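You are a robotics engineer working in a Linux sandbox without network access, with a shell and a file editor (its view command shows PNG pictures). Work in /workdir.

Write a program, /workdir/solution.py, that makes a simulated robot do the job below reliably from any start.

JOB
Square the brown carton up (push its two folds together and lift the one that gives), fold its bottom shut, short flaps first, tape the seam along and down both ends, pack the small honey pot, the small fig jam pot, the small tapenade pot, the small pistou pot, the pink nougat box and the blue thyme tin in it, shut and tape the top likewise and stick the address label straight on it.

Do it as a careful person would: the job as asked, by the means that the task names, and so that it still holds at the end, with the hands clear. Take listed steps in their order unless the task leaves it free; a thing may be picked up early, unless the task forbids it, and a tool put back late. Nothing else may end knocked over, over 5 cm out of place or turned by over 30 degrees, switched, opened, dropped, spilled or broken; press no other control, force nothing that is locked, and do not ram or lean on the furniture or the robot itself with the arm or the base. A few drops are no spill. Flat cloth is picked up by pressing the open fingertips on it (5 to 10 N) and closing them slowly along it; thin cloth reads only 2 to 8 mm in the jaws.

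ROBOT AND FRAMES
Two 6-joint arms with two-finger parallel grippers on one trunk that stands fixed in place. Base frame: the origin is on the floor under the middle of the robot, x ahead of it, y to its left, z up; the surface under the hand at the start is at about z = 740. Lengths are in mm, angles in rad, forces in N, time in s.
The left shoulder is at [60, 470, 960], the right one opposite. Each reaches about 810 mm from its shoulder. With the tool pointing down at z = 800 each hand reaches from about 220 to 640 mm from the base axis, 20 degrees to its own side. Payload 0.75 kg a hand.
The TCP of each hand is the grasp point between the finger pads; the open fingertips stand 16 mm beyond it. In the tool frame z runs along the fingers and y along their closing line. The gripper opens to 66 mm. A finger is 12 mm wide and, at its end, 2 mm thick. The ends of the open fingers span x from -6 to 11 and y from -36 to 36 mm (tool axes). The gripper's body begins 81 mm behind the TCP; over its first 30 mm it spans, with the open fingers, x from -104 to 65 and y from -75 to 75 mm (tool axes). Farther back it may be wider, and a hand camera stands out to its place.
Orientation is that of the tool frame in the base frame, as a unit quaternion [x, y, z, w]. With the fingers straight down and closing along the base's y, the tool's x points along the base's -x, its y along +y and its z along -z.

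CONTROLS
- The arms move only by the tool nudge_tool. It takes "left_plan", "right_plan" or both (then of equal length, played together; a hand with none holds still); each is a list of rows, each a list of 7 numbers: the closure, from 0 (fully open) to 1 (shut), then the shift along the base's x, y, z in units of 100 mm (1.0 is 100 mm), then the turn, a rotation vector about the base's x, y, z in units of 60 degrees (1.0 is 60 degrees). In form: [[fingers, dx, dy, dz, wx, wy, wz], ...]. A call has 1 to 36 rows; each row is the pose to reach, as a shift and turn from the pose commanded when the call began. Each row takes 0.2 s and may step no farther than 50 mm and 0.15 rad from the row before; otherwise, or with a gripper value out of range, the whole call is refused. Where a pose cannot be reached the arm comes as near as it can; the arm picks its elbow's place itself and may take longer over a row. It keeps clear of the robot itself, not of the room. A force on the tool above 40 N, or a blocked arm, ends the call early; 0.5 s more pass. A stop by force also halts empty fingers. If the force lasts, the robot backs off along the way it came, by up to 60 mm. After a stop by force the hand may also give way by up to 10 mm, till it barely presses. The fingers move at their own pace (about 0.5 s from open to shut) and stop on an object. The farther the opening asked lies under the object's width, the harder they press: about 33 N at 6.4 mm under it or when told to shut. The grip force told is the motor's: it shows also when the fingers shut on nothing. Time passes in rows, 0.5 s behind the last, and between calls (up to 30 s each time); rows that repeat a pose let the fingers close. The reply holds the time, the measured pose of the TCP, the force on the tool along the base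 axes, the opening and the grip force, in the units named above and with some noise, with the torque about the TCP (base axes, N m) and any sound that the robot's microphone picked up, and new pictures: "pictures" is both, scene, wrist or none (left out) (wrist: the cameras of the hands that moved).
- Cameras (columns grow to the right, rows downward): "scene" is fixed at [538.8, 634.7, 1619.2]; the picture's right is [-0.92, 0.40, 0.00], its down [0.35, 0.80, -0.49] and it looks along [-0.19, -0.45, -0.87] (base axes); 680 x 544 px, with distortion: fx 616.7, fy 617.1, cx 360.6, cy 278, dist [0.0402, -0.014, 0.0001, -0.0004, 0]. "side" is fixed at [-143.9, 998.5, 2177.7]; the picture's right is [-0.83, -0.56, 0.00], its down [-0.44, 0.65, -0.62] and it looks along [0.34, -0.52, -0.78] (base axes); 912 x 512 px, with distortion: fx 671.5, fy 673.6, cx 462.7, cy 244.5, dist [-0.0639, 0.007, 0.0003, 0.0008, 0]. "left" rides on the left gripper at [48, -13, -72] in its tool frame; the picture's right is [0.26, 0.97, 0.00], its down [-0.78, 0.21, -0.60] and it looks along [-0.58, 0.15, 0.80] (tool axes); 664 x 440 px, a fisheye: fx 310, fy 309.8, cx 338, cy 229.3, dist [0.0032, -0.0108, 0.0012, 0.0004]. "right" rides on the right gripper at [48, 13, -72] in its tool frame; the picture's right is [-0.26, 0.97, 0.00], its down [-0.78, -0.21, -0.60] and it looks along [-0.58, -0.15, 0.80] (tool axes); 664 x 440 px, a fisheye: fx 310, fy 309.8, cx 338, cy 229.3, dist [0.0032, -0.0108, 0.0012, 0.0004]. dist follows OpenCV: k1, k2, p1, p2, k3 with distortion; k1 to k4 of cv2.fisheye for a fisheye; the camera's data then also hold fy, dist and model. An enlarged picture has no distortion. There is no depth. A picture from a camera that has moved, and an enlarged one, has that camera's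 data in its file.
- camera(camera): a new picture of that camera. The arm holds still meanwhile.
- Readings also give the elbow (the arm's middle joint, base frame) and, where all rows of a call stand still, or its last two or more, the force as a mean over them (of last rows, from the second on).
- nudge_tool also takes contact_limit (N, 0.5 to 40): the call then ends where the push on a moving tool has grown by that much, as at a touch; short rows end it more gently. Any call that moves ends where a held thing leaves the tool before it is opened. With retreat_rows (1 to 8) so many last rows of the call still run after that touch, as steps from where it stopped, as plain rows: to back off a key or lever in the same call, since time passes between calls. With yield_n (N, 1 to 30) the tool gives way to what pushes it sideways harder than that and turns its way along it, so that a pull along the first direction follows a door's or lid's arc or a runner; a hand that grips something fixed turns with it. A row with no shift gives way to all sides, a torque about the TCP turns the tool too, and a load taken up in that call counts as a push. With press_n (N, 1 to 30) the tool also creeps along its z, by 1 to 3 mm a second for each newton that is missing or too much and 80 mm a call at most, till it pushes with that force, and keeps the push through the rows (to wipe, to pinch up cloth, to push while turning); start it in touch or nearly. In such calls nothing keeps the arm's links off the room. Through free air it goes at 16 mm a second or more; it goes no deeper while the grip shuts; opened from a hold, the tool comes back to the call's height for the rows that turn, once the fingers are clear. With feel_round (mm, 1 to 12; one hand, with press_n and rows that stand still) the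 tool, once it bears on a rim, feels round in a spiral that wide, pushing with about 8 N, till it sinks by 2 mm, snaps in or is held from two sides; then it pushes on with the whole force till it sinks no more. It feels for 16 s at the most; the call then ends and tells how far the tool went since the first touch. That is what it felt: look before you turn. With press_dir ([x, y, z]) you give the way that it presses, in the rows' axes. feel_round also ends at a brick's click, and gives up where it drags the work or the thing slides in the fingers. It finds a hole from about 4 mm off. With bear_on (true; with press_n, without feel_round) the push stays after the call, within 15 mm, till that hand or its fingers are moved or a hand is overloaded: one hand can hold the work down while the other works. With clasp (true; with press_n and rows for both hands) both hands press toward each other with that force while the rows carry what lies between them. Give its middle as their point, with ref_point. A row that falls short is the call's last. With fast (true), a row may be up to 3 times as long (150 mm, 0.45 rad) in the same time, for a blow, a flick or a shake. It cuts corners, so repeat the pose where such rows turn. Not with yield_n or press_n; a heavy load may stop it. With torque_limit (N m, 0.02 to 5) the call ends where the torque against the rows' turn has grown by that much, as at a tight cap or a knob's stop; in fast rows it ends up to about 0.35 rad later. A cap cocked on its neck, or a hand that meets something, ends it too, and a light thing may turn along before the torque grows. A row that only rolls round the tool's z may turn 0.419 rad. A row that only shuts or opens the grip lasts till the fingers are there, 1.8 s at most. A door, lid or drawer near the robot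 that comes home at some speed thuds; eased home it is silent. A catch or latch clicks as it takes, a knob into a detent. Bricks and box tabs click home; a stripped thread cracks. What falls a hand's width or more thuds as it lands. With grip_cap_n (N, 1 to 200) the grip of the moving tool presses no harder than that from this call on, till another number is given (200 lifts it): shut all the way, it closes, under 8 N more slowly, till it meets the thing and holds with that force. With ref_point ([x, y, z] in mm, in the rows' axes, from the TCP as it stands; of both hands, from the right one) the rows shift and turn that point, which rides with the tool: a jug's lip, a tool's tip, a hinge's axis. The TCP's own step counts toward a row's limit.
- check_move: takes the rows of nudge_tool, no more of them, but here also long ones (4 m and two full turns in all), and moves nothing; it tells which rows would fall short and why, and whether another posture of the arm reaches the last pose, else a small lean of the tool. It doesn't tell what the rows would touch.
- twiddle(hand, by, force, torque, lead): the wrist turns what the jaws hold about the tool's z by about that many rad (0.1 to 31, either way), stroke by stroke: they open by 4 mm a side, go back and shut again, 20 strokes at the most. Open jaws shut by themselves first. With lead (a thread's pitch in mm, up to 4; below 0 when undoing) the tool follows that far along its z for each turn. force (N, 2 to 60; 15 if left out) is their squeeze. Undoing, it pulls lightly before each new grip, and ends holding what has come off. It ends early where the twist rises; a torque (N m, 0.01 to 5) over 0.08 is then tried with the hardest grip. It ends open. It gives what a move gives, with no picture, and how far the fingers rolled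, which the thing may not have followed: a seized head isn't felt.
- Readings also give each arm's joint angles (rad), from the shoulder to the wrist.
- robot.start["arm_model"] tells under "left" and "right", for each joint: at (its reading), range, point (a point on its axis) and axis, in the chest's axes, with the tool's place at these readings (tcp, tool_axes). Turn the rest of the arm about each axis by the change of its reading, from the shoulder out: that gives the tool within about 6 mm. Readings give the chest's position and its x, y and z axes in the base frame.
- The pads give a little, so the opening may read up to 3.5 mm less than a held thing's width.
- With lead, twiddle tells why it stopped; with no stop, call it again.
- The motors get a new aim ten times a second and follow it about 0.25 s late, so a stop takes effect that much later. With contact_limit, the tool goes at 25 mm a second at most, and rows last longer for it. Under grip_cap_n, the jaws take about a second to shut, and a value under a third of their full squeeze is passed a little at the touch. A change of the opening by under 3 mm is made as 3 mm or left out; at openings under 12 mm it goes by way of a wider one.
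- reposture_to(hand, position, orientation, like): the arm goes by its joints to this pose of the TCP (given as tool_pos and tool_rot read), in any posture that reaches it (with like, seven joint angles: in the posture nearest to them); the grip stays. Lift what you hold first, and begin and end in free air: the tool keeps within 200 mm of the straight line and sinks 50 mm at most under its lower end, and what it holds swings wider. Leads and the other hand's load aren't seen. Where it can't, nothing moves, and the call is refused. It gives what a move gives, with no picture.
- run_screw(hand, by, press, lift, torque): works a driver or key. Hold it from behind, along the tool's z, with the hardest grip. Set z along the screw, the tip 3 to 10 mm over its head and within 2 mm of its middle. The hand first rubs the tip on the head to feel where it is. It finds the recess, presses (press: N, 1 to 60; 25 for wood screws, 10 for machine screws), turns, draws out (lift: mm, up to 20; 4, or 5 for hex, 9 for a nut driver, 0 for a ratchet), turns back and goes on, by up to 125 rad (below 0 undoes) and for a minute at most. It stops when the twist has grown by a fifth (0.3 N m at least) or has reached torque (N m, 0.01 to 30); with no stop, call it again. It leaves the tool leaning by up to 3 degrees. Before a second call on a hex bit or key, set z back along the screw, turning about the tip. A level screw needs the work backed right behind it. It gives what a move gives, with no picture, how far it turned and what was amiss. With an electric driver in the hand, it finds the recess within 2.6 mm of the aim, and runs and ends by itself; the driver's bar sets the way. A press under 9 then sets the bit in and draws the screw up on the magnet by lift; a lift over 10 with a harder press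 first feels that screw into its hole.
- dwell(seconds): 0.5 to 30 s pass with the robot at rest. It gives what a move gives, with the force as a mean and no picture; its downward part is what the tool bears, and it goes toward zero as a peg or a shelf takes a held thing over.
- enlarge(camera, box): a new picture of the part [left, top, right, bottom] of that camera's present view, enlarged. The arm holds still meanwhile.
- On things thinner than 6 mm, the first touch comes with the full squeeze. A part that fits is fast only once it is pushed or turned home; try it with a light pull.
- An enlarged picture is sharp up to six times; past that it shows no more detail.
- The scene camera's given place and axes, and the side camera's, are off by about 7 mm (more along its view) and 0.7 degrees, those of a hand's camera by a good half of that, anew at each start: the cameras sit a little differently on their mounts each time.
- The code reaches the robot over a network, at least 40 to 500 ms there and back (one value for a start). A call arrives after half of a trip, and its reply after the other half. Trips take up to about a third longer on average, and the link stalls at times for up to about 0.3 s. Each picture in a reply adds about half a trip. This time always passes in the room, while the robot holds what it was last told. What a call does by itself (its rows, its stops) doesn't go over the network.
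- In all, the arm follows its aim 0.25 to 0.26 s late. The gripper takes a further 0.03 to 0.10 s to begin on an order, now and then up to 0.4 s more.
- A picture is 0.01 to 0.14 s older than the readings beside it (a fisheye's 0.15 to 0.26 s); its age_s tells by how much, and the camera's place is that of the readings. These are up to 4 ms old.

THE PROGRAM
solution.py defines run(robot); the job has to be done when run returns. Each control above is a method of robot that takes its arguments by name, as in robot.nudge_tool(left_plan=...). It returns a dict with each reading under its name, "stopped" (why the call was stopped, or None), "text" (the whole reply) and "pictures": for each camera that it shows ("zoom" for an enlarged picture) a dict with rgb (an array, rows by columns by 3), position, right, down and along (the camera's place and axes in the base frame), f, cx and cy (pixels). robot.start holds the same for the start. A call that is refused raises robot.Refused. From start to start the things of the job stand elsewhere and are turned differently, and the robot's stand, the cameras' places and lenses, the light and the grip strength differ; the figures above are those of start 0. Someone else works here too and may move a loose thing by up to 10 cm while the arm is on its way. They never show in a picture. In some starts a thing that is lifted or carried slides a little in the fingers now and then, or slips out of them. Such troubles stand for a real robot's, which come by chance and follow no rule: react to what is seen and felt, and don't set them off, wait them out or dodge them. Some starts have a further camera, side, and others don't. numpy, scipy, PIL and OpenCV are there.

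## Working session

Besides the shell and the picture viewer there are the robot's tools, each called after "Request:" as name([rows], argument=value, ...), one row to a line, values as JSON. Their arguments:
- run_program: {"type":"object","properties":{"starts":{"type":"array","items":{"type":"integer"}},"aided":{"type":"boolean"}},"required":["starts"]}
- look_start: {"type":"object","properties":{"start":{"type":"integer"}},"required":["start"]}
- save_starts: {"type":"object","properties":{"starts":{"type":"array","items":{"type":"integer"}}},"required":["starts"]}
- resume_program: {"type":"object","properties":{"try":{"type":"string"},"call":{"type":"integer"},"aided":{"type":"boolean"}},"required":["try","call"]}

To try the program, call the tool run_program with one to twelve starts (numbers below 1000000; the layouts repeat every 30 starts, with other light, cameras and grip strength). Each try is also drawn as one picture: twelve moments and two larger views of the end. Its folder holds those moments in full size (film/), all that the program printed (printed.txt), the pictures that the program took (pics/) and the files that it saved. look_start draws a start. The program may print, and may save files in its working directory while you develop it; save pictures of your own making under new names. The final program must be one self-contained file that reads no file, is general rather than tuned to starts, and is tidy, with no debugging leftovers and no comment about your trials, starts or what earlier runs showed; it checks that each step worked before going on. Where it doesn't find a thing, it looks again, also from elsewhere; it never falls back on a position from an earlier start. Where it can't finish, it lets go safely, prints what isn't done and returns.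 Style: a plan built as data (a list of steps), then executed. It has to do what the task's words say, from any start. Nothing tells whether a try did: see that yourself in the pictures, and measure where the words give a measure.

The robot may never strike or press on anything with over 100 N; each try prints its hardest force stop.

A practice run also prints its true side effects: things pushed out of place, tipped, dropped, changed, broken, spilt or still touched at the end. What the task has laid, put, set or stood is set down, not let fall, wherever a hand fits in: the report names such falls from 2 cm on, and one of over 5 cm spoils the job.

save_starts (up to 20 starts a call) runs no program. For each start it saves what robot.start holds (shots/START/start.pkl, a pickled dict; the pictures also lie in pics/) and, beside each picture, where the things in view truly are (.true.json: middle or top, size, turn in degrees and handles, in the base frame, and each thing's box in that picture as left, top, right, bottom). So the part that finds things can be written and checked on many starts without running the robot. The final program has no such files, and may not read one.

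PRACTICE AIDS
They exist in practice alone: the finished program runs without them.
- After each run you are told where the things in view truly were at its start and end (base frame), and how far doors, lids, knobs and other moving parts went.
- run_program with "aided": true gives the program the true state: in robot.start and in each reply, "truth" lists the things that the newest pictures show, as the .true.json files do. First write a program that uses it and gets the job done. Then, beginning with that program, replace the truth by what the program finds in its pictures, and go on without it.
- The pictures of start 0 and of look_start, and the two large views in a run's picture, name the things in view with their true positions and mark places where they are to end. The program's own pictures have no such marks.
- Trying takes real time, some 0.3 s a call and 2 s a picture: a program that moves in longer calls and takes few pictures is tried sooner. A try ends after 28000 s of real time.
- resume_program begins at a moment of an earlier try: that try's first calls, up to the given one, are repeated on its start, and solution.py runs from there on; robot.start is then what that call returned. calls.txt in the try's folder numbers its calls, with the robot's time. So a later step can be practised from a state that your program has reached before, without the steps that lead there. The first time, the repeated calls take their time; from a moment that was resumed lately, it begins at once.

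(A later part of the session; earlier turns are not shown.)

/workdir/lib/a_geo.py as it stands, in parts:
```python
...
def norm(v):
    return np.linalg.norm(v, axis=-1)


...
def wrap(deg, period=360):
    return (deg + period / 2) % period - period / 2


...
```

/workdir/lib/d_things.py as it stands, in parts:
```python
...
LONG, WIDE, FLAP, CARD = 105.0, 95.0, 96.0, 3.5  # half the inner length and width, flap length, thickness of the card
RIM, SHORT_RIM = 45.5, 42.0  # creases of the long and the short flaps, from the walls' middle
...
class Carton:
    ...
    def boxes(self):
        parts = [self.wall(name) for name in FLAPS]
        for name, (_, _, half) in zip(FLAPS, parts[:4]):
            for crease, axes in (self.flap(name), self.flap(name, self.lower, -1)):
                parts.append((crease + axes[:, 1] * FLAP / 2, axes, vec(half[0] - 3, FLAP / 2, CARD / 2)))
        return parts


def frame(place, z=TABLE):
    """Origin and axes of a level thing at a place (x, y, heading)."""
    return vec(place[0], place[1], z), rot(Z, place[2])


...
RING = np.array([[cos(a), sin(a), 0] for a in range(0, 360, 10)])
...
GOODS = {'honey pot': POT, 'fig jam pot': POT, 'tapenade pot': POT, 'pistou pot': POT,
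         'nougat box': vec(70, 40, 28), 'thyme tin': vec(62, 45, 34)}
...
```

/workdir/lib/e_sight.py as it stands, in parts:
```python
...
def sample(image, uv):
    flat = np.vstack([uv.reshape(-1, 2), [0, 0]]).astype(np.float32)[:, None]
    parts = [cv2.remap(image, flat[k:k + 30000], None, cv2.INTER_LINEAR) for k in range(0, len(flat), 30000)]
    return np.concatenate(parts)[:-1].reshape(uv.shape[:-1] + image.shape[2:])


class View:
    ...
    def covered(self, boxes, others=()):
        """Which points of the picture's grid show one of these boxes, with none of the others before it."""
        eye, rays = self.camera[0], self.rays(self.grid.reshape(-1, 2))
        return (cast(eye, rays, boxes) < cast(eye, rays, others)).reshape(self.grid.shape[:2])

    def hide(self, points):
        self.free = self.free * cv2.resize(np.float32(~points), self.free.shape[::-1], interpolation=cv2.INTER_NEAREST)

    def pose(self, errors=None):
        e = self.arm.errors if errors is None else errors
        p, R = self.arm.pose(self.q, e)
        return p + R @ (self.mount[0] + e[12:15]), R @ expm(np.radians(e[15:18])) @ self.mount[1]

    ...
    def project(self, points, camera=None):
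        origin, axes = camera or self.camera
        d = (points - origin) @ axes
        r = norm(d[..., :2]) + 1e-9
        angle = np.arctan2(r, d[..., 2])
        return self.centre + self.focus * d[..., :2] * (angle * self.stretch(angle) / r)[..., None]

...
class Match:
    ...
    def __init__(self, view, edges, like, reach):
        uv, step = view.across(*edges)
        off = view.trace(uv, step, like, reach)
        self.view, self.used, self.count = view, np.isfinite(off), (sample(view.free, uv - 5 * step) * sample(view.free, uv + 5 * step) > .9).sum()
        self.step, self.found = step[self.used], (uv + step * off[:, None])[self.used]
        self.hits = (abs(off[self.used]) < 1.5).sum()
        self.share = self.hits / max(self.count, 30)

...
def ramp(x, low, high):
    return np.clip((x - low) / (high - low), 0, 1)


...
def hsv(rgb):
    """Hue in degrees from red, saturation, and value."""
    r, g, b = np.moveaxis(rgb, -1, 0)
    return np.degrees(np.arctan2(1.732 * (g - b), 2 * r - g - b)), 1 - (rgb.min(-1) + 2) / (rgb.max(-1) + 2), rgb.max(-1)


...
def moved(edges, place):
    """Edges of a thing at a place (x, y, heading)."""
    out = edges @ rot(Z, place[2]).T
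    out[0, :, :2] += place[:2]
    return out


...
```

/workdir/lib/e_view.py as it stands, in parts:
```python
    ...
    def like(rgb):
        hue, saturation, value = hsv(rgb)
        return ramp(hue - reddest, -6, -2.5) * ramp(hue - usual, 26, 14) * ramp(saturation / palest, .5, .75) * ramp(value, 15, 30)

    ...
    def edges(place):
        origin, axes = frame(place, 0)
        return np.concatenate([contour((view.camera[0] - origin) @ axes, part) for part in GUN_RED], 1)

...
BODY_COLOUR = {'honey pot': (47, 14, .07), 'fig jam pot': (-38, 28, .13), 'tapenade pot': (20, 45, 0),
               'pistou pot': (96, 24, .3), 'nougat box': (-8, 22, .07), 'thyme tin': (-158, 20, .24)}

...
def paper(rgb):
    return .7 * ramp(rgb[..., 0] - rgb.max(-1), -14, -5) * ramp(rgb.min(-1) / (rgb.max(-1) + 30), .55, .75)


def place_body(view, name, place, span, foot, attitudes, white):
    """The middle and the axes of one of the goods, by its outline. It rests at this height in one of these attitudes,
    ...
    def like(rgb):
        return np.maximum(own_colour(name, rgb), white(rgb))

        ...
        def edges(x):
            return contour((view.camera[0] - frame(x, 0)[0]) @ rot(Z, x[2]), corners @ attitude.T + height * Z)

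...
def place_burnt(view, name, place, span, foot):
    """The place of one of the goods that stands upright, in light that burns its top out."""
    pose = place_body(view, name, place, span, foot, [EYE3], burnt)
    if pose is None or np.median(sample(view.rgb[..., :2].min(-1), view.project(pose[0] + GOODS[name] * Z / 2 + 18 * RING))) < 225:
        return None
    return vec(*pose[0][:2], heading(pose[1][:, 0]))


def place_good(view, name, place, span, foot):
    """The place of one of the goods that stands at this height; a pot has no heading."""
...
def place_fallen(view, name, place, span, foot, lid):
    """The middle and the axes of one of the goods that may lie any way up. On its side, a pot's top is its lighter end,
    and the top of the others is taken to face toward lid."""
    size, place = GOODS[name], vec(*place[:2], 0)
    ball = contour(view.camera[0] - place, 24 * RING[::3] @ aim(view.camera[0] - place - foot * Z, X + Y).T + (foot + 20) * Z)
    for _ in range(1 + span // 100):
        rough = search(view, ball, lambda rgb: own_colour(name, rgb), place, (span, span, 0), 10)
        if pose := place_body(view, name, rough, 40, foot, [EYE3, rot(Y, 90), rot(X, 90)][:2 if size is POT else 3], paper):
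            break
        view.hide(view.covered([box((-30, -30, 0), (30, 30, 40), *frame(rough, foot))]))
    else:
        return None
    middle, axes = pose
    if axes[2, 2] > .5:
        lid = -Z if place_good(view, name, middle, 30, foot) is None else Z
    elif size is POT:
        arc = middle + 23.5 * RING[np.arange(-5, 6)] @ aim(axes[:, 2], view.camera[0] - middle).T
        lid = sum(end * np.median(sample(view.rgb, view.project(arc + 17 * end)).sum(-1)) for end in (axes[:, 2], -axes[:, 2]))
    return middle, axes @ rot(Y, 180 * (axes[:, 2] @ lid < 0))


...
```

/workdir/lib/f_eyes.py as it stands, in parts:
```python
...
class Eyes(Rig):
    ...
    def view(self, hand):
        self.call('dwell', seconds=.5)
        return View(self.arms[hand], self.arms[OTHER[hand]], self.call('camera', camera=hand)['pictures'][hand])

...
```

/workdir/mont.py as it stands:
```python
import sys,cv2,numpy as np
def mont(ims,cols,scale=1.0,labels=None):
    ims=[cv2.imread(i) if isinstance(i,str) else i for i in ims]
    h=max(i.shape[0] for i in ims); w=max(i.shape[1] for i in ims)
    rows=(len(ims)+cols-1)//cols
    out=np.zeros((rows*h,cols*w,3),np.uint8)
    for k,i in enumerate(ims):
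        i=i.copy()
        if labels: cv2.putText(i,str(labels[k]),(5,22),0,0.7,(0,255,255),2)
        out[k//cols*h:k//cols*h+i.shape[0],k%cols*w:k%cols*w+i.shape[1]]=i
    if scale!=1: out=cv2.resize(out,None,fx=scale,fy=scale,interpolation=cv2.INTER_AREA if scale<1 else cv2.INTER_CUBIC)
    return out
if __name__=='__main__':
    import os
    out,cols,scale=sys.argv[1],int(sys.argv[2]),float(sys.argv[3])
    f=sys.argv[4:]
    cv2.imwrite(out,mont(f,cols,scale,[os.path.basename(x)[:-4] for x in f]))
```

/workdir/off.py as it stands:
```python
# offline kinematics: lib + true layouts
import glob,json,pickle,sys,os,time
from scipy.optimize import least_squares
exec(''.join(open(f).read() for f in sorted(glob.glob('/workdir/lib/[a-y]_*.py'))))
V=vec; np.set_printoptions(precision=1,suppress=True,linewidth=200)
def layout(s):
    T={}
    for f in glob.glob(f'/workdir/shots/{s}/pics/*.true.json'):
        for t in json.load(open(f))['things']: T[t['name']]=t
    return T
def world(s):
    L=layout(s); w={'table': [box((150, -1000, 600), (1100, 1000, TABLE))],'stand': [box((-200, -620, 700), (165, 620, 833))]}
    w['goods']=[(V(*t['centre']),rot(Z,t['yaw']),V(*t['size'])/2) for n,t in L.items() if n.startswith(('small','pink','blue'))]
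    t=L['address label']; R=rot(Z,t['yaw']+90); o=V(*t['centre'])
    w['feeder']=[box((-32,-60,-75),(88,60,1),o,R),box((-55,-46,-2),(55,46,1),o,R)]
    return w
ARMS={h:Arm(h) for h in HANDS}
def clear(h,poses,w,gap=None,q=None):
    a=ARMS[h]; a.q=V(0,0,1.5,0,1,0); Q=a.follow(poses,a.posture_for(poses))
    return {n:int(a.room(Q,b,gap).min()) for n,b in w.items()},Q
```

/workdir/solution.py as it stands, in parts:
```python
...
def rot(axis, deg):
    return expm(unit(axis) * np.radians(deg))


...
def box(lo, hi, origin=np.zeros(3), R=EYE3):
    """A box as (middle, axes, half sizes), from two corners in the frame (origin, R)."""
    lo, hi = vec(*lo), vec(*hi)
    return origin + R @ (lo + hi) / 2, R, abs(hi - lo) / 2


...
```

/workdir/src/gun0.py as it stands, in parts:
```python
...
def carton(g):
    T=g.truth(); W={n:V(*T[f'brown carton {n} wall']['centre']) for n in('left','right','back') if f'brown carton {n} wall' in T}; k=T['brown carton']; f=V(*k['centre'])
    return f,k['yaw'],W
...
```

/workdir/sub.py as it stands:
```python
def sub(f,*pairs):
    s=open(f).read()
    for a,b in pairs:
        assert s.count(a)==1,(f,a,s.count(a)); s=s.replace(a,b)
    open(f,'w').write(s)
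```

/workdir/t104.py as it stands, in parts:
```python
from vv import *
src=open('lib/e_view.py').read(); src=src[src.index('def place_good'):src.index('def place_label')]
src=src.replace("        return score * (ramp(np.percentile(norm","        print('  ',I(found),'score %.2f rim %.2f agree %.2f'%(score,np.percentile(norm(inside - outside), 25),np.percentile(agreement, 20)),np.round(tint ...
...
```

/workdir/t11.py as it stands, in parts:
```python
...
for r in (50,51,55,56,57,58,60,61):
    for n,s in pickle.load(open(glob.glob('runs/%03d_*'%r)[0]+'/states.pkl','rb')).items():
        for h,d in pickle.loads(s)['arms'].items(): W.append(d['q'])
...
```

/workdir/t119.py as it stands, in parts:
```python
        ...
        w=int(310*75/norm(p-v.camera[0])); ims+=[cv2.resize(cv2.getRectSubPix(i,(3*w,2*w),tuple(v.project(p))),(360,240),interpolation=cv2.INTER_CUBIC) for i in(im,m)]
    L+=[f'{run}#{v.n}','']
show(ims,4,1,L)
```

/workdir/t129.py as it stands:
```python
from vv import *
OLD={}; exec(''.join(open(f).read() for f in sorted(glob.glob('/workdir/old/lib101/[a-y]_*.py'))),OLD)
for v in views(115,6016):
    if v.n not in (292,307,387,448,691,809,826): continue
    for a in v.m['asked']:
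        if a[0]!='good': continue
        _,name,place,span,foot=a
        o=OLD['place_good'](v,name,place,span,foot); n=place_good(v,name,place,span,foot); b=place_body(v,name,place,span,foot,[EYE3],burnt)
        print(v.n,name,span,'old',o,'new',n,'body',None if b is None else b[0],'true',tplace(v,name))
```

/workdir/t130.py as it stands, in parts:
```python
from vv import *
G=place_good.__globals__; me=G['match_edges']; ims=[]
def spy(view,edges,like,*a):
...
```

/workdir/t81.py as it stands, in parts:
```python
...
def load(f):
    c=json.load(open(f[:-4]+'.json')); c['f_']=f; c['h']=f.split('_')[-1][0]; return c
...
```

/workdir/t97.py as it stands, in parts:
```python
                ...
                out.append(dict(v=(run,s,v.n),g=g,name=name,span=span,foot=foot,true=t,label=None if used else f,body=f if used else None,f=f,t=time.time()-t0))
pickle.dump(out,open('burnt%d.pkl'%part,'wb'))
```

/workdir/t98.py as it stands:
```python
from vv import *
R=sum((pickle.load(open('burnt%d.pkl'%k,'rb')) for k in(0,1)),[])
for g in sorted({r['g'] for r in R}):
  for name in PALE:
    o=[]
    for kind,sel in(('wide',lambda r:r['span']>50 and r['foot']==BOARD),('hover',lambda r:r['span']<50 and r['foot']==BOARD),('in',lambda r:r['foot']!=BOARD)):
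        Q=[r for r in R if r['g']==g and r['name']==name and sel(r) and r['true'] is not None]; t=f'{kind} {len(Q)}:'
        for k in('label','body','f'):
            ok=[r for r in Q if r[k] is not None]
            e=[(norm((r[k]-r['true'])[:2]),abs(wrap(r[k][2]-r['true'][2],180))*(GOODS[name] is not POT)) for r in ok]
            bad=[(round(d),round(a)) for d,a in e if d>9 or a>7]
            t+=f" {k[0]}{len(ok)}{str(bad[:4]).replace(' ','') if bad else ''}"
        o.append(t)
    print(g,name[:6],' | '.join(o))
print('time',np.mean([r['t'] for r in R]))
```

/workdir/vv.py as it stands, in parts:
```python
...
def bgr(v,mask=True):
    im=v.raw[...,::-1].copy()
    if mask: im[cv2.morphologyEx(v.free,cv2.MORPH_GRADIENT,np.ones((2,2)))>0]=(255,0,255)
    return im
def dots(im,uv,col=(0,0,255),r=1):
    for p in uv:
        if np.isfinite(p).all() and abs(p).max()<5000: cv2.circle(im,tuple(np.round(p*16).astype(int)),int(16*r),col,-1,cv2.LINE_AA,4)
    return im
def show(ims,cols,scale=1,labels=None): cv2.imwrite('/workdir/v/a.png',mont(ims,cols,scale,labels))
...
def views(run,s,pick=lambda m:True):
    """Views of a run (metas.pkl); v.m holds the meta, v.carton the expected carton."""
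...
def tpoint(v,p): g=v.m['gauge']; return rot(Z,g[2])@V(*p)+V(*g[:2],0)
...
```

```bash
cd /workdir; export OMP_NUM_THREADS=1; cat > t131.py <<'P'
# t131.py part : place_fallen on all recorded asks
from vv import *
part=int(sys.argv[1]); out=[]
D=[d for d in sorted(glob.glob('runs/1[01]*_start*')) if int(d[5:8])>=106 and os.path.exists(d+'/metas.pkl')]
k=0
for d in D:
    run,s=int(d[5:8]),int(d.split('start')[1]); seen=set()
    for v in views(run,s,lambda m:any(a[0]=='fallen' for a in m.get('asked',[]))):
        a=[a for a in v.m['asked'] if a[0]=='fallen'][0]
        if len(a)<6 or a[3]>40 or (run==115 and v.n>975): continue
        k+=1
        if k%2!=part: continue
        _,name,place,span,foot,lid=a; t=[t for n,t in v.m['truth'].items() if n.endswith(name)]
        c=tpoint(v,t[0]['centre']) if t else V(0,0,0); tilt=t[0].get('tilt',0) if t else -1
        if v.carton: v.hide(v.covered(v.carton.boxes(),[box((-LONG,WIDE+6,-RIM),(LONG,WIDE+55,10),v.carton.middle,v.carton.axes)]))
        t0=time.time(); f=place_fallen(v,name,place,span,foot,lid)
        out.append(dict(v=(run,v.n),name=name,there=abs(c-place)[:2].max()<45,c=c,tilt=tilt,f=f,t=time.time()-t0))
pickle.dump(out,open('fall%d.pkl'%part,'wb'))
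P
cat > t132.py <<'P'
from vv import *
R=sorted(sum((pickle.load(open('fall%d.pkl'%k,'rb')) for k in(0,1)),[]),key=lambda r:r['v']); ok=0; miss=[]; bad=[]
for r in R:
    f=r['f']; tag=f"{r['v'][0]}#{r['v'][1]}{r['name'][:3]}t{r['tilt']}"
    if f is None:
        if r['there']: miss.append(tag)
        else: ok+=1
        continue
    e=norm((f[0]-r['c'])[:2]); a=abs(np.degrees(np.arccos(np.clip(f[1][2,2],-1,1)))-(r['tilt'] or 0))
    if e>8 or a>30: bad.append(f'{tag}:{e:.0f}mm{a:.0f}d')
    else: ok+=1
print(len(R),'ok',ok,'\nmiss',*miss,'\nbad',*bad,'\ntime',np.mean([r['t'] for r in R]))
P
(python3 t131.py 0 & python3 t131.py 1; wait); python3 t132.py
```

```text
Traceback (most recent call last):
  File "/workdir/t131.py", line 2, in <module>
    from vv import *
  File "/workdir/vv.py", line 20, in <module>
    if os.path.exists('/workdir/v/a.png'): os.remove('/workdir/v/a.png')
                                           ~~~~~~~~~^^^^^^^^^^^^^^^^^^^^
FileNotFoundError: [Errno 2] No such file or directory: '/workdir/v/a.png'
Traceback (most recent call last):
  File "/workdir/t132.py", line 2, in <module>
    R=sorted(sum((pickle.load(open('fall%d.pkl'%k,'rb')) for k in(0,1)),[]),key=lambda r:r['v']); ok=0; miss=[]; bad=[]
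             ~~~^^^^^^^^^^^^^^^^^^^^^^^^^^^^^^^^^^^^^^^^^^^^^^^^^^^^^^^^^^^
  File "/workdir/t132.py", line 2, in <genexpr>
    R=sorted(sum((pickle.load(open('fall%d.pkl'%k,'rb')) for k in(0,1)),[]),key=lambda r:r['v']); ok=0; miss=[]; bad=[]
                              ~~~~^^^^^^^^^^^^^^^^^^^^^
FileNotFoundError: [Errno 2] No such file or directory: 'fall0.pkl'
```

```bash
cd /workdir; export OMP_NUM_THREADS=1; (python3 t131.py 0 & python3 t131.py 1; wait); python3 t132.py
```

```text
136 ok 106 
miss 107#321hont180 109#333hont90 110#331hont90 110#352hont90 110#410hont90 110#445hont90 113#385hont0 113#395hont0 113#615pist90 113#630pist90 113#648pist90 113#663pist90 113#683pist90 113#698pist90 113#718pist90 113#733pist90 114#619pist167 114#633pist90 115#518tapt90 115#661pist79 115#752nout0 115#772nout0 115#853thyt7 115#884thyt90 115#890thyt90 115#899thyt90 115#946thyt180 115#961thyt180 115#973thyt180 
bad 115#849thyt7:14mm83d 
time 1.6300030000069563
```

```bash
cd /workdir; export OMP_NUM_THREADS=1; cat > t133.py <<'P'
# t133.py run#n ... : best outline of place_fallen
from vv import *
G=place_good.__globals__; me=G['match_edges']; ims=[]; L=[]
def spy(view,edges,like,*a):
    r=me(view,edges,like,*a); log.append((r[0],r[1],moved(edges(r[1]),r[1]),like)); return r
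G['match_edges']=spy
W=[tuple(map(int,a.split('#'))) for a in sys.argv[1:]]
for run in sorted({w[0] for w in W}):
  s=int(glob.glob('runs/%03d_*'%run)[0].split('start')[1])
  for v in views(run,s,lambda m:any(a[0]=='fallen' for a in m.get('asked',[]))):
    if (run,v.n) not in W: continue
    _,name,place,span,foot,lid=[a for a in v.m['asked'] if a[0]=='fallen'][0]
    if v.carton: v.hide(v.covered(v.carton.boxes(),[box((-LONG,WIDE+6,-RIM),(LONG,WIDE+55,10),v.carton.middle,v.carton.axes)]))
    log=[]; place_fallen(v,name,place,span,foot,lid); sh,f,e,like=max(log,key=lambda l:l[0]); t=[t for n,t in v.m['truth'].items() if n.endswith(name)][0]
    uv=v.project(e[0]); c=v.project(tpoint(v,t['centre'])[None])[0].astype(int)+110; sl=np.s_[c[1]-110:c[1]+110,c[0]-110:c[0]+110]
    pad=lambda im:cv2.copyMakeBorder(im,110,110,110,110,0)
    ims+= [pad(dots(bgr(v),uv))[sl], pad(dots(cv2.cvtColor(np.uint8(255*like(v.rgb)),cv2.COLOR_GRAY2BGR),uv))[sl]]; L+=[f'{run}#{v.n}',f'{sh:.2f}']
show(ims,6,1,L)
P
python3 t133.py 107#321 109#333 110#331 110#352 110#410 113#385 113#395 113#615 114#619 114#633 115#518 115#661 115#752 115#849 115#853 115#884 115#946 115#961
```

```text
(no output)
```

View /workdir/v/a.png

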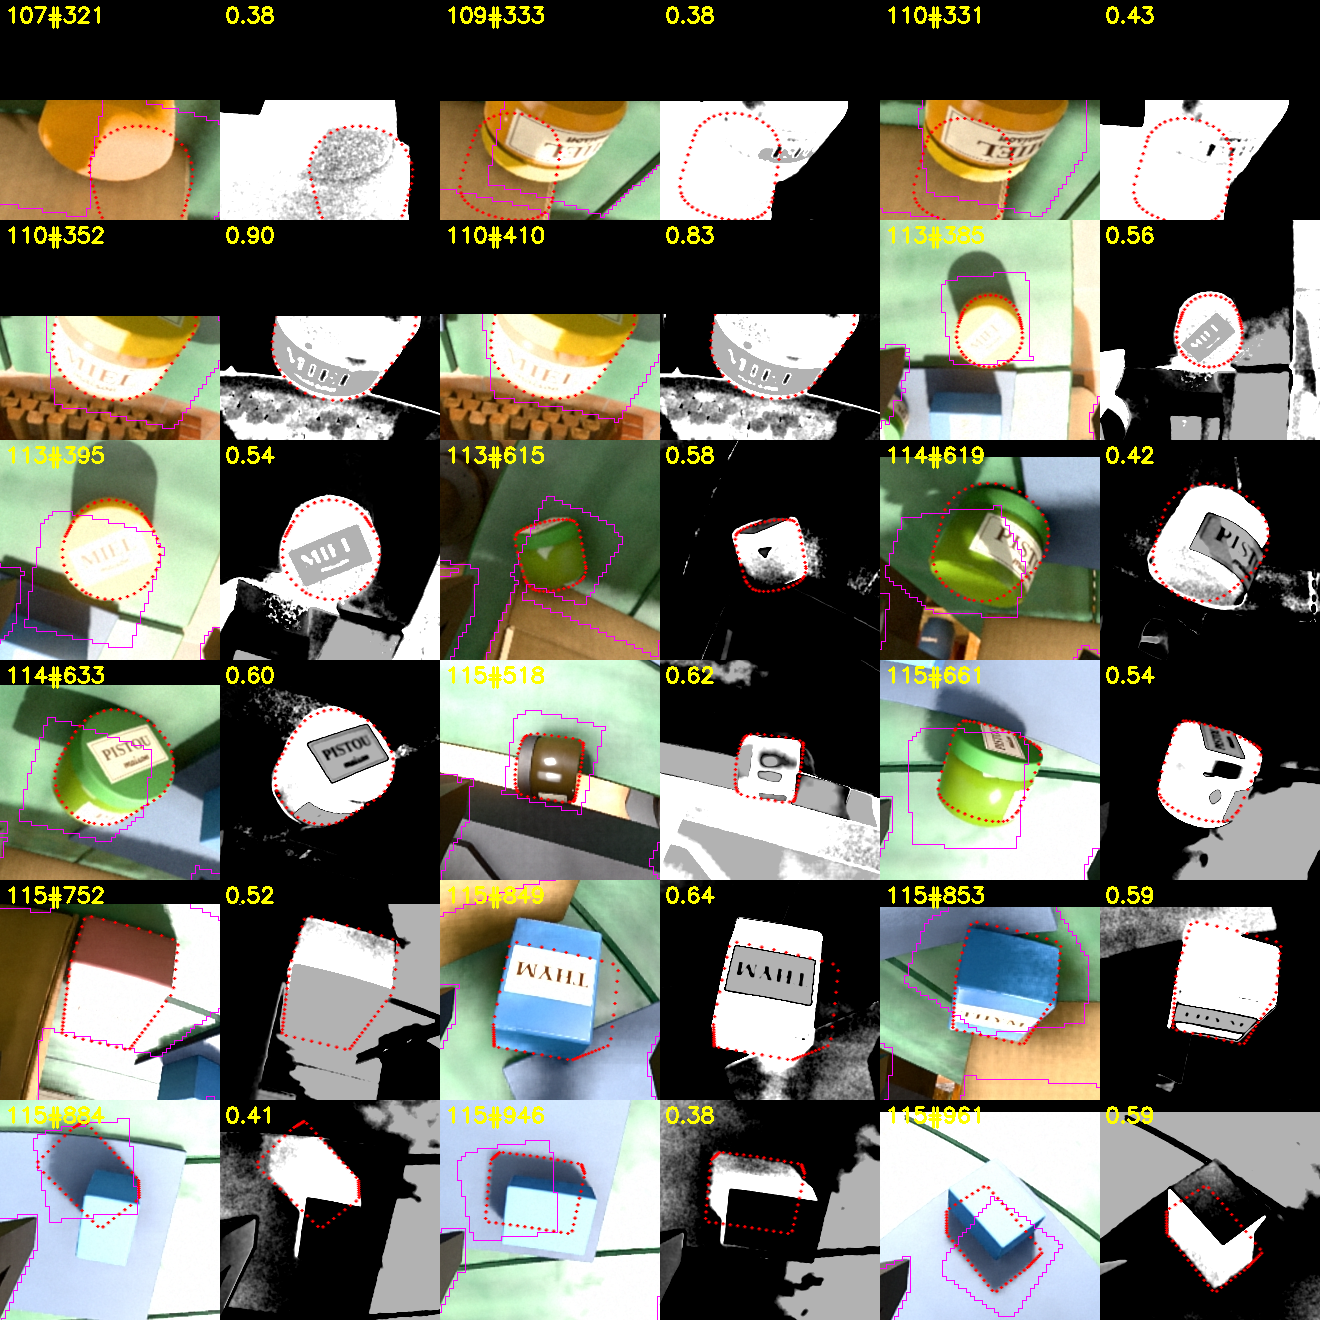

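```bash
cd /workdir; export OMP_NUM_THREADS=1; python3 - <<'P'
from sub import sub
sub('lib/e_sight.py',("self.hits = (abs(off[self.used]) < 1.5).sum()","self.hits = (abs(off) < np.maximum(1.5, 330 / norm(edges[0] - view.camera[0]))).sum()"))
sub('lib/e_view.py',("'thyme tin': (-158, 20, .24)","'thyme tin': (-166, 19, .14)"))
P
(python3 t131.py 0 & python3 t131.py 1; wait); python3 t132.py; python3 t129.py
```

```text
136 ok 114 
miss 107#321hont180 109#333hont90 110#331hont90 110#352hont90 110#410hont90 110#445hont90 113#385hont0 113#395hont0 113#615pist90 113#630pist90 113#648pist90 113#663pist90 113#683pist90 113#698pist90 113#718pist90 113#733pist90 114#619pist167 115#518tapt90 115#661pist79 115#772nout0 115#946thyt180 115#961thyt180 
bad 
time 1.5831557407098658
292 honey pot 30 old [368.7 473.   -0. ] new [368.4 473.5  -0. ] body [368.4 473.5 769. ] true [364.6 474.6 -13.7]
307 honey pot 30 old [368.2 473.4  -0. ] new [368.5 473.5  -0. ] body [368.5 473.5 769. ] true [364.6 474.6 -13.7]
387 honey pot 30 old [371.2 474.7  -0. ] new [371.5 475.    0. ] body [371.5 475.  769. ] true [368.6 475.6 113.3]
448 tapenade pot 30 old None new None body None true [394.8 442.7 -12.7]
691 pistou pot 30 old None new None body None true [364.7 466.6  86.3]
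809 thyme tin 30 old None new None body [410.3 292.4 765. ] true [409.6 293.8 -14.7]
826 thyme tin 30 old None new None body [410.4 292.5 765. ] true [409.6 293.8 -14.7]
```

```bash
cd /workdir; export OMP_NUM_THREADS=1; python3 - <<'P'
from sub import sub
sub('lib/e_view.py',("""        if pose := place_body(view, name, rough, 40,""","""        if (upright := place_good(view, name, rough, 40, foot)) is not None:
            return frame(upright, foot + size[2] / 2)
        if pose := place_body(view, name, rough, 40,"""),
("""        lid = -Z if place_good(view, name, middle, 30, foot) is None else Z
""","""        lid = -Z
"""))
P
(python3 t131.py 0 & python3 t131.py 1; wait); python3 t132.py;  python3 t133.py 113#615 113#630 113#648 115#518 115#661 115#772 115#946 115#961 115#884
```

```text
136 ok 113 
miss 107#321hont180 109#333hont90 110#331hont90 110#352hont90 110#410hont90 110#445hont90 113#615pist90 113#630pist90 113#648pist90 113#663pist90 113#683pist90 113#698pist90 113#718pist90 113#733pist90 114#619pist167 115#518tapt90 115#661pist79 115#772nout0 115#946thyt180 115#961thyt180 
bad 110#347hont90:2mm90d 110#406hont90:2mm90d 113#351hont90:6mm90d 
time 1.6501503744546104
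```

View /workdir/v/a.png

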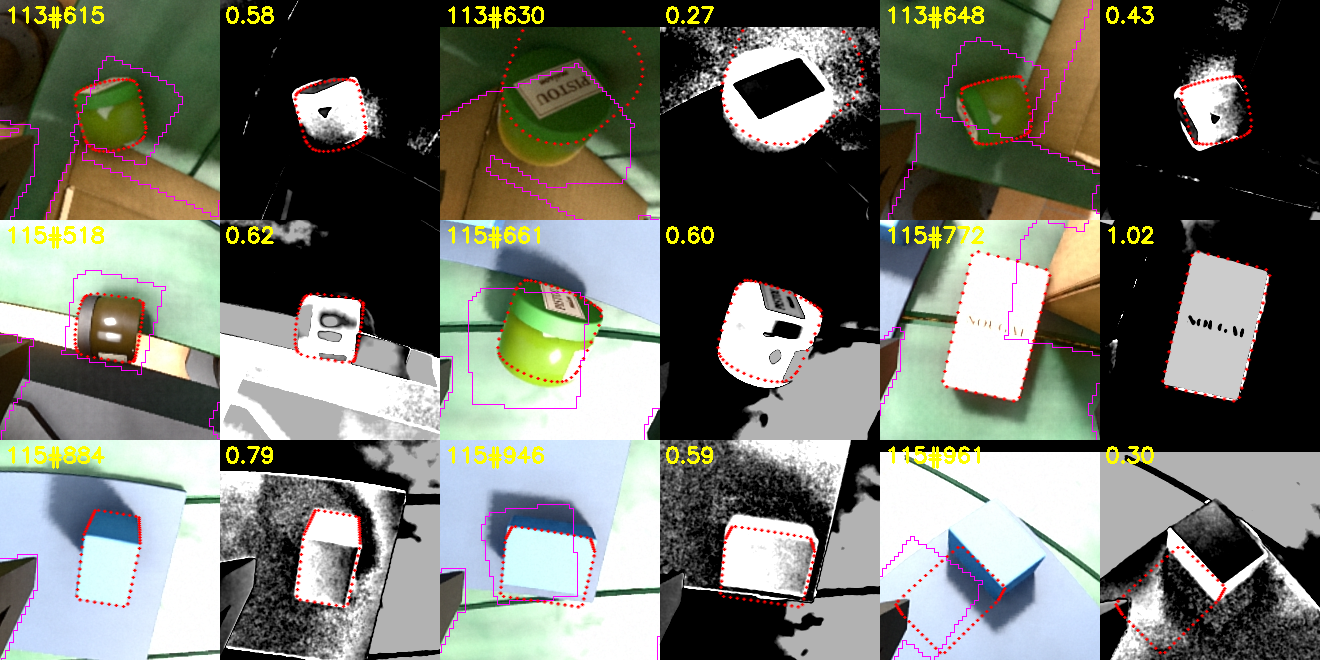

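```bash
cd /workdir; export OMP_NUM_THREADS=1; python3 - <<'P'
from sub import sub
sub('lib/e_view.py',("""        if (upright := place_good(view, name, rough, 40, foot)) is not None:
            return frame(upright, foot + size[2] / 2)
""",""),
("""        lid = -Z
""","""        lid = -Z if place_good(view, name, middle, 30, foot) is None else Z
"""))
P
cat > t134.py <<'P'
from vv import *
def show1(v):
    t=[t for n,t in v.m['truth'].items() if n.endswith('thyme tin')]
    if not t: return
    t=t[0]; c=tpoint(v,t['centre']); R=rot(Z,t['yaw']+v.m['gauge'][2]+90*(t['size'][0]<t['size'][1])); eye=v.camera[0]
    top=c+np.array([(x,y,17) for x in(-23,23) for y in(-12,0,12)])@R.T; out=c+RING*62-17*Z
    d=(eye-c)@R; k=int(abs(d[1])>abs(d[0])); side=c+np.array([[(31*np.sign(d[0]),u,z),(u,22.5*np.sign(d[1]),z)][k] for u in(-10,0,10) for z in(-5,5)])@R.T
    o=[]
    for P in(top,side,out):
        h,s,val=hsv(sample(v.rgb,v.project(P))); m=(h<-90)|(h>160); h=wrap(h+150)-150
        o.append(f'h{np.median(h[m]):.0f} v{np.median((s*np.sqrt(val/255))[m]):.2f}' if m.any() else '-')
    print(v.name,v.n,*o,sep=' | ')
for v in views(115,6016):
    if v.n in(809,845,849,946,961,973): show1(v)
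for d in sorted(glob.glob('runs/0[89]*_start*')):
    if os.path.exists(d+'/metas.pkl') and int(d[5:8]) in(85,92):
        V_=views(int(d[5:8]),int(d.split('start')[1]),lambda m:m['step']==20 and m['tag']=='good')
        if V_: show1(V_[0])
P
python3 t134.py
```

```text
115/6016/20 | 809 | h-172 v0.39 | h-150 v0.52 | h-142 v0.19
115/6016/20 | 845 | h-175 v0.36 | h-154 v0.39 | h-141 v0.16
115/6016/20 | 849 | h-151 v0.55 | h-154 v0.57 | h-143 v0.21
115/6016/20 | 946 | h-180 v0.14 | h-149 v0.48 | h-142 v0.20
115/6016/20 | 961 | h-179 v0.05 | h-150 v0.50 | h-143 v0.14
115/6016/20 | 973 | h-119 v0.00 | h-149 v0.51 | h-166 v0.09
85/13/20 | 378 | h-150 v0.49 | h-151 v0.41 | h-145 v0.14
85/14/20 | 376 | h-149 v0.39 | h-152 v0.37 | h-133 v0.09
85/15/20 | 425 | h-155 v0.44 | h-155 v0.39 | h-145 v0.15
85/26/20 | 401 | h-145 v0.38 | h-150 v0.40 | h-138 v0.15
85/27/20 | 397 | h-151 v0.36 | h-148 v0.50 | h-146 v0.21
85/29/20 | 476 | h-150 v0.56 | h-150 v0.37 | h-147 v0.24
85/3/20 | 386 | h-150 v0.54 | h-152 v0.45 | h-145 v0.21
85/69/20 | 393 | h-145 v0.29 | h-151 v0.40 | h-133 v0.07
85/85/20 | 376 | h-148 v0.38 | h-148 v0.34 | h-148 v0.18
92/5029/20 | 391 | h-163 v0.23 | h-150 v0.31 | h-146 v0.11
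92/5031/20 | 399 | h-147 v0.47 | h-151 v0.46 | h-148 v0.21
92/5032/20 | 384 | h-148 v0.34 | h-150 v0.52 | h-143 v0.22
92/5033/20 | 383 | h-147 v0.48 | h-147 v0.36 | h-140 v0.19
92/5034/20 | 416 | h-148 v0.33 | h-150 v0.43 | h-151 v0.15
92/5035/20 | 382 | h-149 v0.44 | h-147 v0.34 | h-141 v0.14
92/5036/20 | 371 | h-151 v0.49 | h-149 v0.28 | h-145 v0.16
92/5037/20 | 389 | h-150 v0.48 | h-150 v0.37 | h-141 v0.12
92/5038/20 | 383 | h-145 v0.31 | h-148 v0.37 | h-140 v0.12
92/5039/20 | 382 | h-146 v0.46 | h-148 v0.34 | h-139 v0.16
```

```bash
cd /workdir; export OMP_NUM_THREADS=1; python3 - <<'P'
from sub import sub
sub('lib/e_view.py',("'thyme tin': (-166, 19, .14)","'thyme tin': (-161, 23, .24)"),
("""    return .7 * ramp(rgb[..., 0] - rgb.max(-1), -14, -5) * ramp(rgb.min(-1) / (rgb.max(-1) + 30), .55, .75)""",
"""    warm = np.maximum(ramp(rgb[..., 0] - rgb.max(-1), -14, -5), ramp(rgb[..., 1:].min(-1), 238, 250))
    return .7 * warm * ramp(rgb.min(-1) / (rgb.max(-1) + 30), .55, .75)"""))
P
(python3 t131.py 0 & python3 t131.py 1; wait); python3 t132.py;  python3 t133.py 115#946 115#961 115#884 115#973 115#890 115#899
```

```text
136 ok 112 
miss 107#321hont180 109#333hont90 110#331hont90 110#352hont90 110#410hont90 110#445hont90 113#385hont0 113#395hont0 113#615pist90 113#630pist90 113#648pist90 113#663pist90 113#683pist90 113#698pist90 113#718pist90 113#733pist90 114#619pist167 115#518tapt90 115#661pist79 115#772nout0 115#890thyt90 115#899thyt90 115#961thyt180 115#973thyt180 
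bad 
time 1.8518127238049227
```

View /workdir/v/a.png

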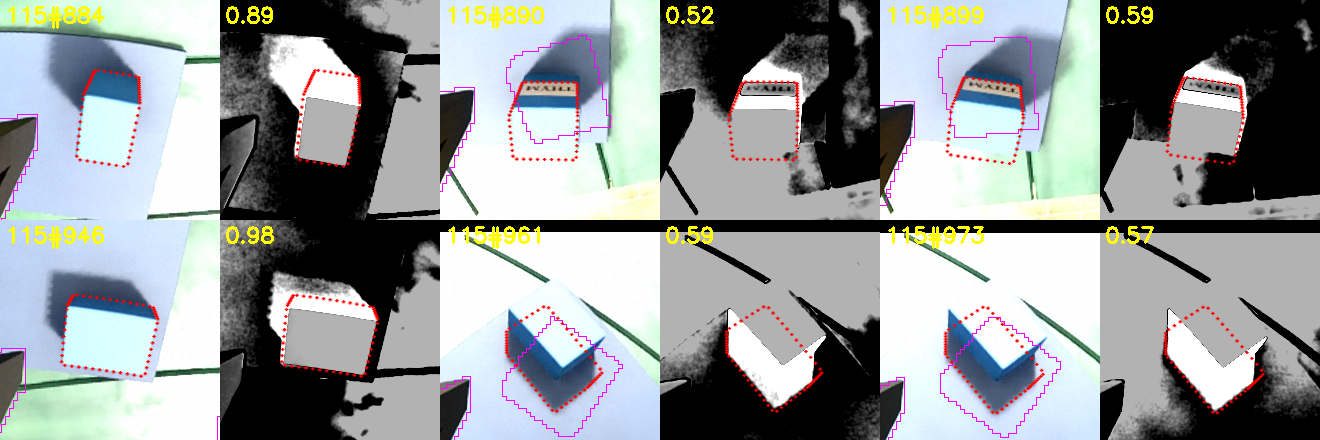

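```bash
cd /workdir; export OMP_NUM_THREADS=1; mv exp/over.py exp/over_last.py; rm -f v/a.png; (python3 t97.py 0 & python3 t97.py 1; wait); python3 t98.py; cat dry3.py | cut -c1-200 | head -30
```

```text
1 honey  wide 45: l45 b0 f45 | hover 19: l19 b0 f19 | in 19: l19 b0 f19
1 nougat wide 62: l53 b4 f57 | hover 22: l20 b0 f20 | in 20: l19 b0 f19
1.01 honey  wide 37: l0 b26[(10,0),(9,0),(9,0),(9,0)] f26[(10,0),(9,0),(9,0),(9,0)] | hover 0: l0 b0 f0 | in 0: l0 b0 f0
1.01 nougat wide 37: l0 b29[(11,2),(11,4),(11,1),(11,3)] f29[(11,2),(11,4),(11,1),(11,3)] | hover 0: l0 b0 f0 | in 0: l0 b0 f0
1.5 honey  wide 45: l26 b13[(81,0)] f39[(81,0)] | hover 19: l14 b3 f17 | in 19: l19 b0 f19
1.5 nougat wide 62: l1 b38 f39 | hover 22: l1 b19[(20,90)] f20[(20,90)] | in 20: l5 b13 f18
time 1.0017108715006284
# dry run of solution.py on a kinematic mock: dry3.py starts... ; summary of near misses
import os,sys,pickle,io,contextlib,glob,json,time
from multiprocessing import Pool
src=open('/workdir/solution.py').read(); os.makedirs('/tmp/dry',exist_ok=True); os.chdir('/tmp/dry')
def one(SN):
    s0=pickle.load(open(f'/workdir/shots/{SN%30}/start.pkl','rb')); LAY={t['name']:t for f in glob.glob(f'/workdir/shots/{SN%30}/pics/*.true.json') for t in json.load(open(f))['things']}
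    G={'SN':SN}; exec(compile(src,'/workdir/solution.py','exec'),G); G['DRY']=True; globals().update({k:v for k,v in G.items() if not k.startswith('__')})
    class Mock:
        Refused=ValueError
        def __init__(m):
            m.start=dict(s0); S=STATE or {}; m.start['truth']=list((S.get('known') or LAY).values()); m.t=0; m.a={h:Arm(h) for h in HANDS}
            if S: m.c={h:S['arms'][h]['command'] for h in HANDS}; near={h:S['arms'][h]['q'] for h in HANDS}
            else: m.c={h:(V(*s0[h+'_tool_pos']),Rotation.from_quat(s0[h+'_tool_rot']).as_matrix()) for h in HANDS}; near={h:V(0,0,0,0,1,0) for h in HANDS}
            m.q={h:m.a[h].read_joints(*m.c[h],near[h]) for h in HANDS}; m.g={h:66 for h in HANDS}; m.start.update(m.r()); m.dev=None
        def r(m,**k):
            o={'stopped':None,'text':'','clock':m.t,'truth':m.start['truth'],'pictures':{**s0['pictures'],'zoom':s0['pictures']['scene']}}
            d=getattr(m,'dev',None)
            for h in HANDS:
                q=2*m.q[h]-(d.arms[h].lead(m.q[h],d.arms[h].push) if d else m.a[h].lead(m.q[h])); p,R=m.a[h].read_pose(q); gap=m.g[h]
                if d and gap<1:
                    _,me,ar=PLAN[d.step]
                    if me=='pack': gap=GOODS[ar['name']][1]-2
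                    if me in ("swing","fold_long","spread"): gap=2.3
                    if h=='right' and me in('take_gun','tape','put_gun'): gap=22
                o.update({h+'_tool_pos':p,h+'_tool_rot':Rotation.from_matrix(R).as_quat(),h+'_joint angles':np.insert(q,2,0),h+'_ft_force':[0,0,0],h+'_ft_torque':[0,0,0],h+'_finger_gap':gap,h+'_grasp_
            return o
        def nudge_tool(m,**k):
            m.dev=sys._getframe(1).f_locals['self']
            for h in HANDS:
                if h+'_plan' in k:
```

```bash
cd /workdir; export OMP_NUM_THREADS=1; cat > t135.py <<'P'
from vv import *
R=sum((pickle.load(open('burnt%d.pkl'%k,'rb')) for k in(0,1)),[]); ims=[]; L=[]
OLD={}; exec(''.join(open(f).read() for f in sorted(glob.glob('/workdir/old/lib101/[a-y]_*.py'))),OLD)
G=place_good.__globals__; me=G['match_edges']
def spy(view,edges,like,*a):
    r=me(view,edges,like,*a); log.append((r[0],r[1],moved(edges(r[1]),r[1]),like)); return r
G['match_edges']=spy
for r in R:
    if r['f'] is not None and r['true'] is not None and norm((r['f']-r['true'])[:2])>15:
        run,s,n=r['v']; v=[v for v in views(run,s) if v.n==n][0]; v.raw=np.uint8(np.minimum(v.raw*r['g'],255)); v.rgb=cv2.GaussianBlur(v.raw.astype(np.float32),(0,0),.7)
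        _,name,place,span,foot=[a for a in v.m['asked'] if a[0]=='good' and a[1]==r['name']][0]; log=[]; place_good(v,name,place,span,foot)
        print(r['v'],r['name'],r['f'],r['true'],'old',OLD['place_good'](v,name,place,span,foot),[round(l[0],2) for l in log]); sh,f,e,like=max(log,key=lambda l:l[0])
        ims+=[dots(bgr(v),v.project(e[0])),cv2.cvtColor(np.uint8(255*like(v.rgb)),cv2.COLOR_GRAY2BGR)]
show(ims,2,1)
P
python3 t135.py
```

```text
(92, 5031, 367) nougat box [401.  407.1  76.2] [418.2 417.5 -13.7] old None [np.float64(0.45), np.float64(0.38), np.float64(0.09), np.float64(0.09), np.float64(0.67), np.float64(0.22), np.float64(0.27), np.float64(0.07), np.float64(0.09), np.float64(0.12), np.float64(0.46), np.float64(0.46)]
(92, 5037, 288) honey pot [505.  413.5  -0. ] [426.7 392.2 104.8] old [426.5 392.5   0. ] [np.float64(0.79)]
```

View /workdir/v/a.png

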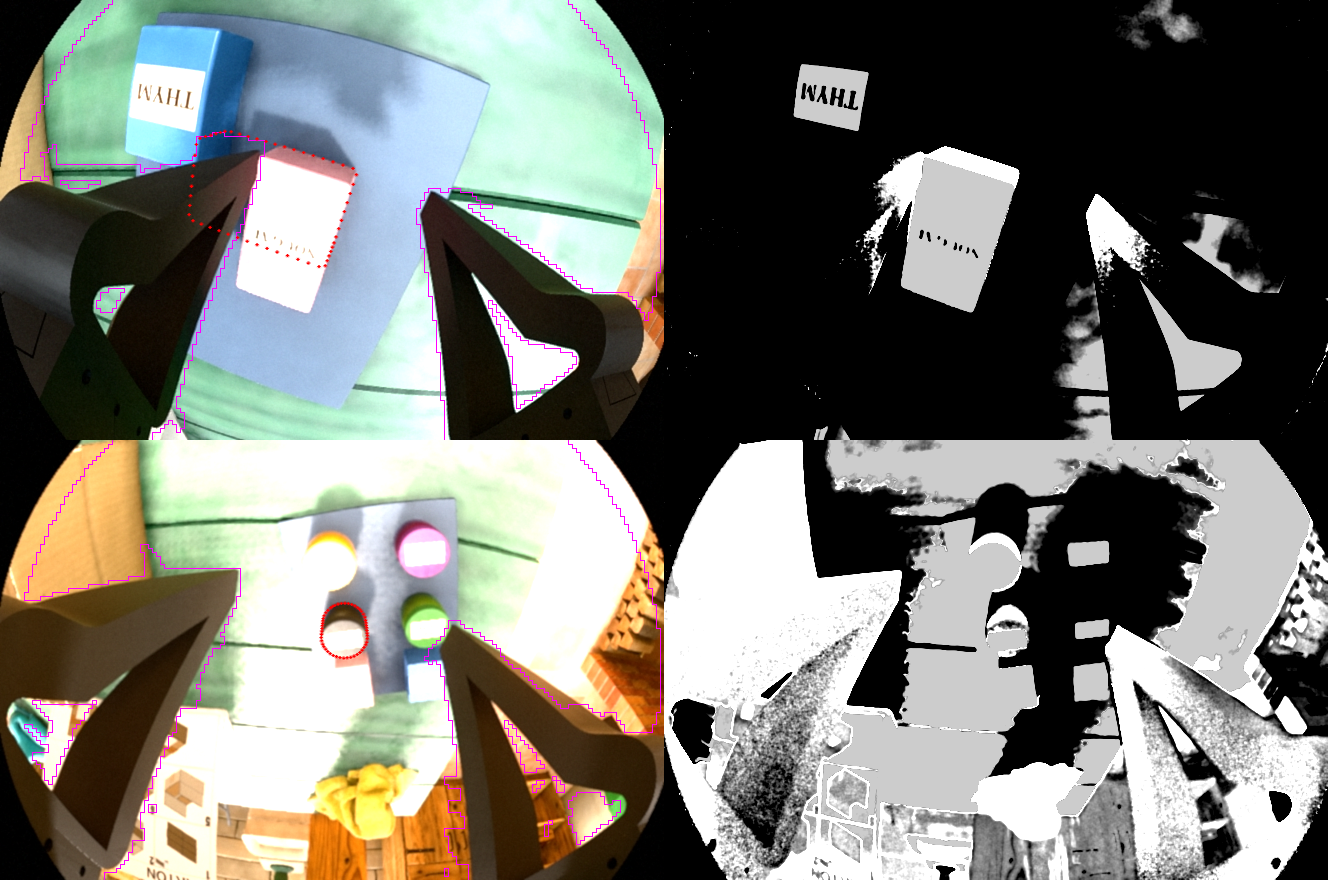

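```bash
cd /workdir; export OMP_NUM_THREADS=1; python3 - <<'P'
from sub import sub
sub('lib/e_view.py',("np.median(sample(view.rgb[..., :2].min(-1), view.project(pose[0] + GOODS[name] * Z / 2 + 18 * RING))) < 225","np.percentile(sample(view.rgb[..., :2].min(-1), view.project(pose[0] + GOODS[name] * Z / 2 + 17 * RING)), 25) < 225"))
P
sed -i 's/sh,f,e,like=max(log,key=lambda l:l\[0\])/sh,f,e,like=log[-1]/' t135.py; python3 t135.py
```

```text
(92, 5031, 367) nougat box [401.  407.1  76.2] [418.2 417.5 -13.7] old None [np.float64(0.45), np.float64(0.38), np.float64(0.09), np.float64(0.09), np.float64(0.67), np.float64(0.22), np.float64(0.27), np.float64(0.07), np.float64(0.09), np.float64(0.12), np.float64(0.46), np.float64(0.46)]
(92, 5037, 288) honey pot [505.  413.5  -0. ] [426.7 392.2 104.8] old [426.5 392.5   0. ] [np.float64(0.79)]
```

View /workdir/v/a.png

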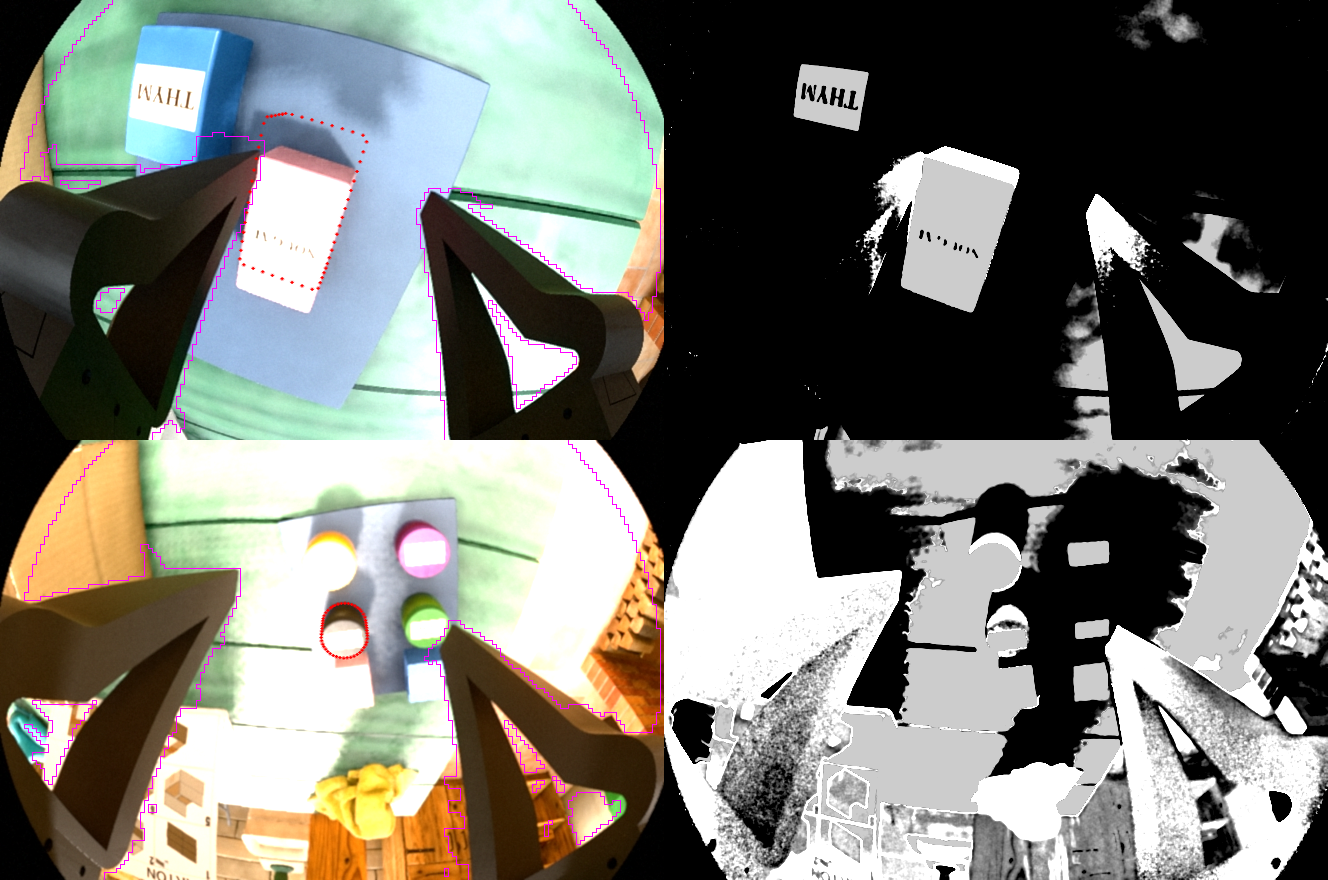

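```bash
cd /workdir; export OMP_NUM_THREADS=1; sed -i 's/17 \* RING)), 25) < 225/17 * RING)), 25) < 238/' lib/e_view.py; rm -f v/a.png; (python3 t97.py 0 & python3 t97.py 1; wait); python3 t98.py; python3 t129.py | head -3
```

```text
1 honey  wide 45: l45 b0 f45 | hover 19: l19 b0 f19 | in 19: l19 b0 f19
1 nougat wide 62: l53 b4 f57 | hover 22: l20 b0 f20 | in 20: l19 b0 f19
1.01 honey  wide 37: l0 b26[(10,0),(9,0),(9,0),(9,0)] f26[(10,0),(9,0),(9,0),(9,0)] | hover 0: l0 b0 f0 | in 0: l0 b0 f0
1.01 nougat wide 37: l0 b29[(11,2),(11,4),(11,1),(11,3)] f29[(11,2),(11,4),(11,1),(11,3)] | hover 0: l0 b0 f0 | in 0: l0 b0 f0
1.5 honey  wide 45: l26 b12 f38 | hover 19: l14 b3 f17 | in 19: l19 b0 f19
1.5 nougat wide 62: l1 b36 f37 | hover 22: l1 b17 f18 | in 20: l5 b9 f14
time 1.018559005111456
292 honey pot 30 old [368.7 473.   -0. ] new [368.4 473.5  -0. ] body [368.4 473.5 769. ] true [364.6 474.6 -13.7]
307 honey pot 30 old [368.2 473.4  -0. ] new [368.5 473.5  -0. ] body [368.5 473.5 769. ] true [364.6 474.6 -13.7]
387 honey pot 30 old [371.2 474.7  -0. ] new [371.5 475.    0. ] body [371.5 475.  769. ] true [368.6 475.6 113.3]
```

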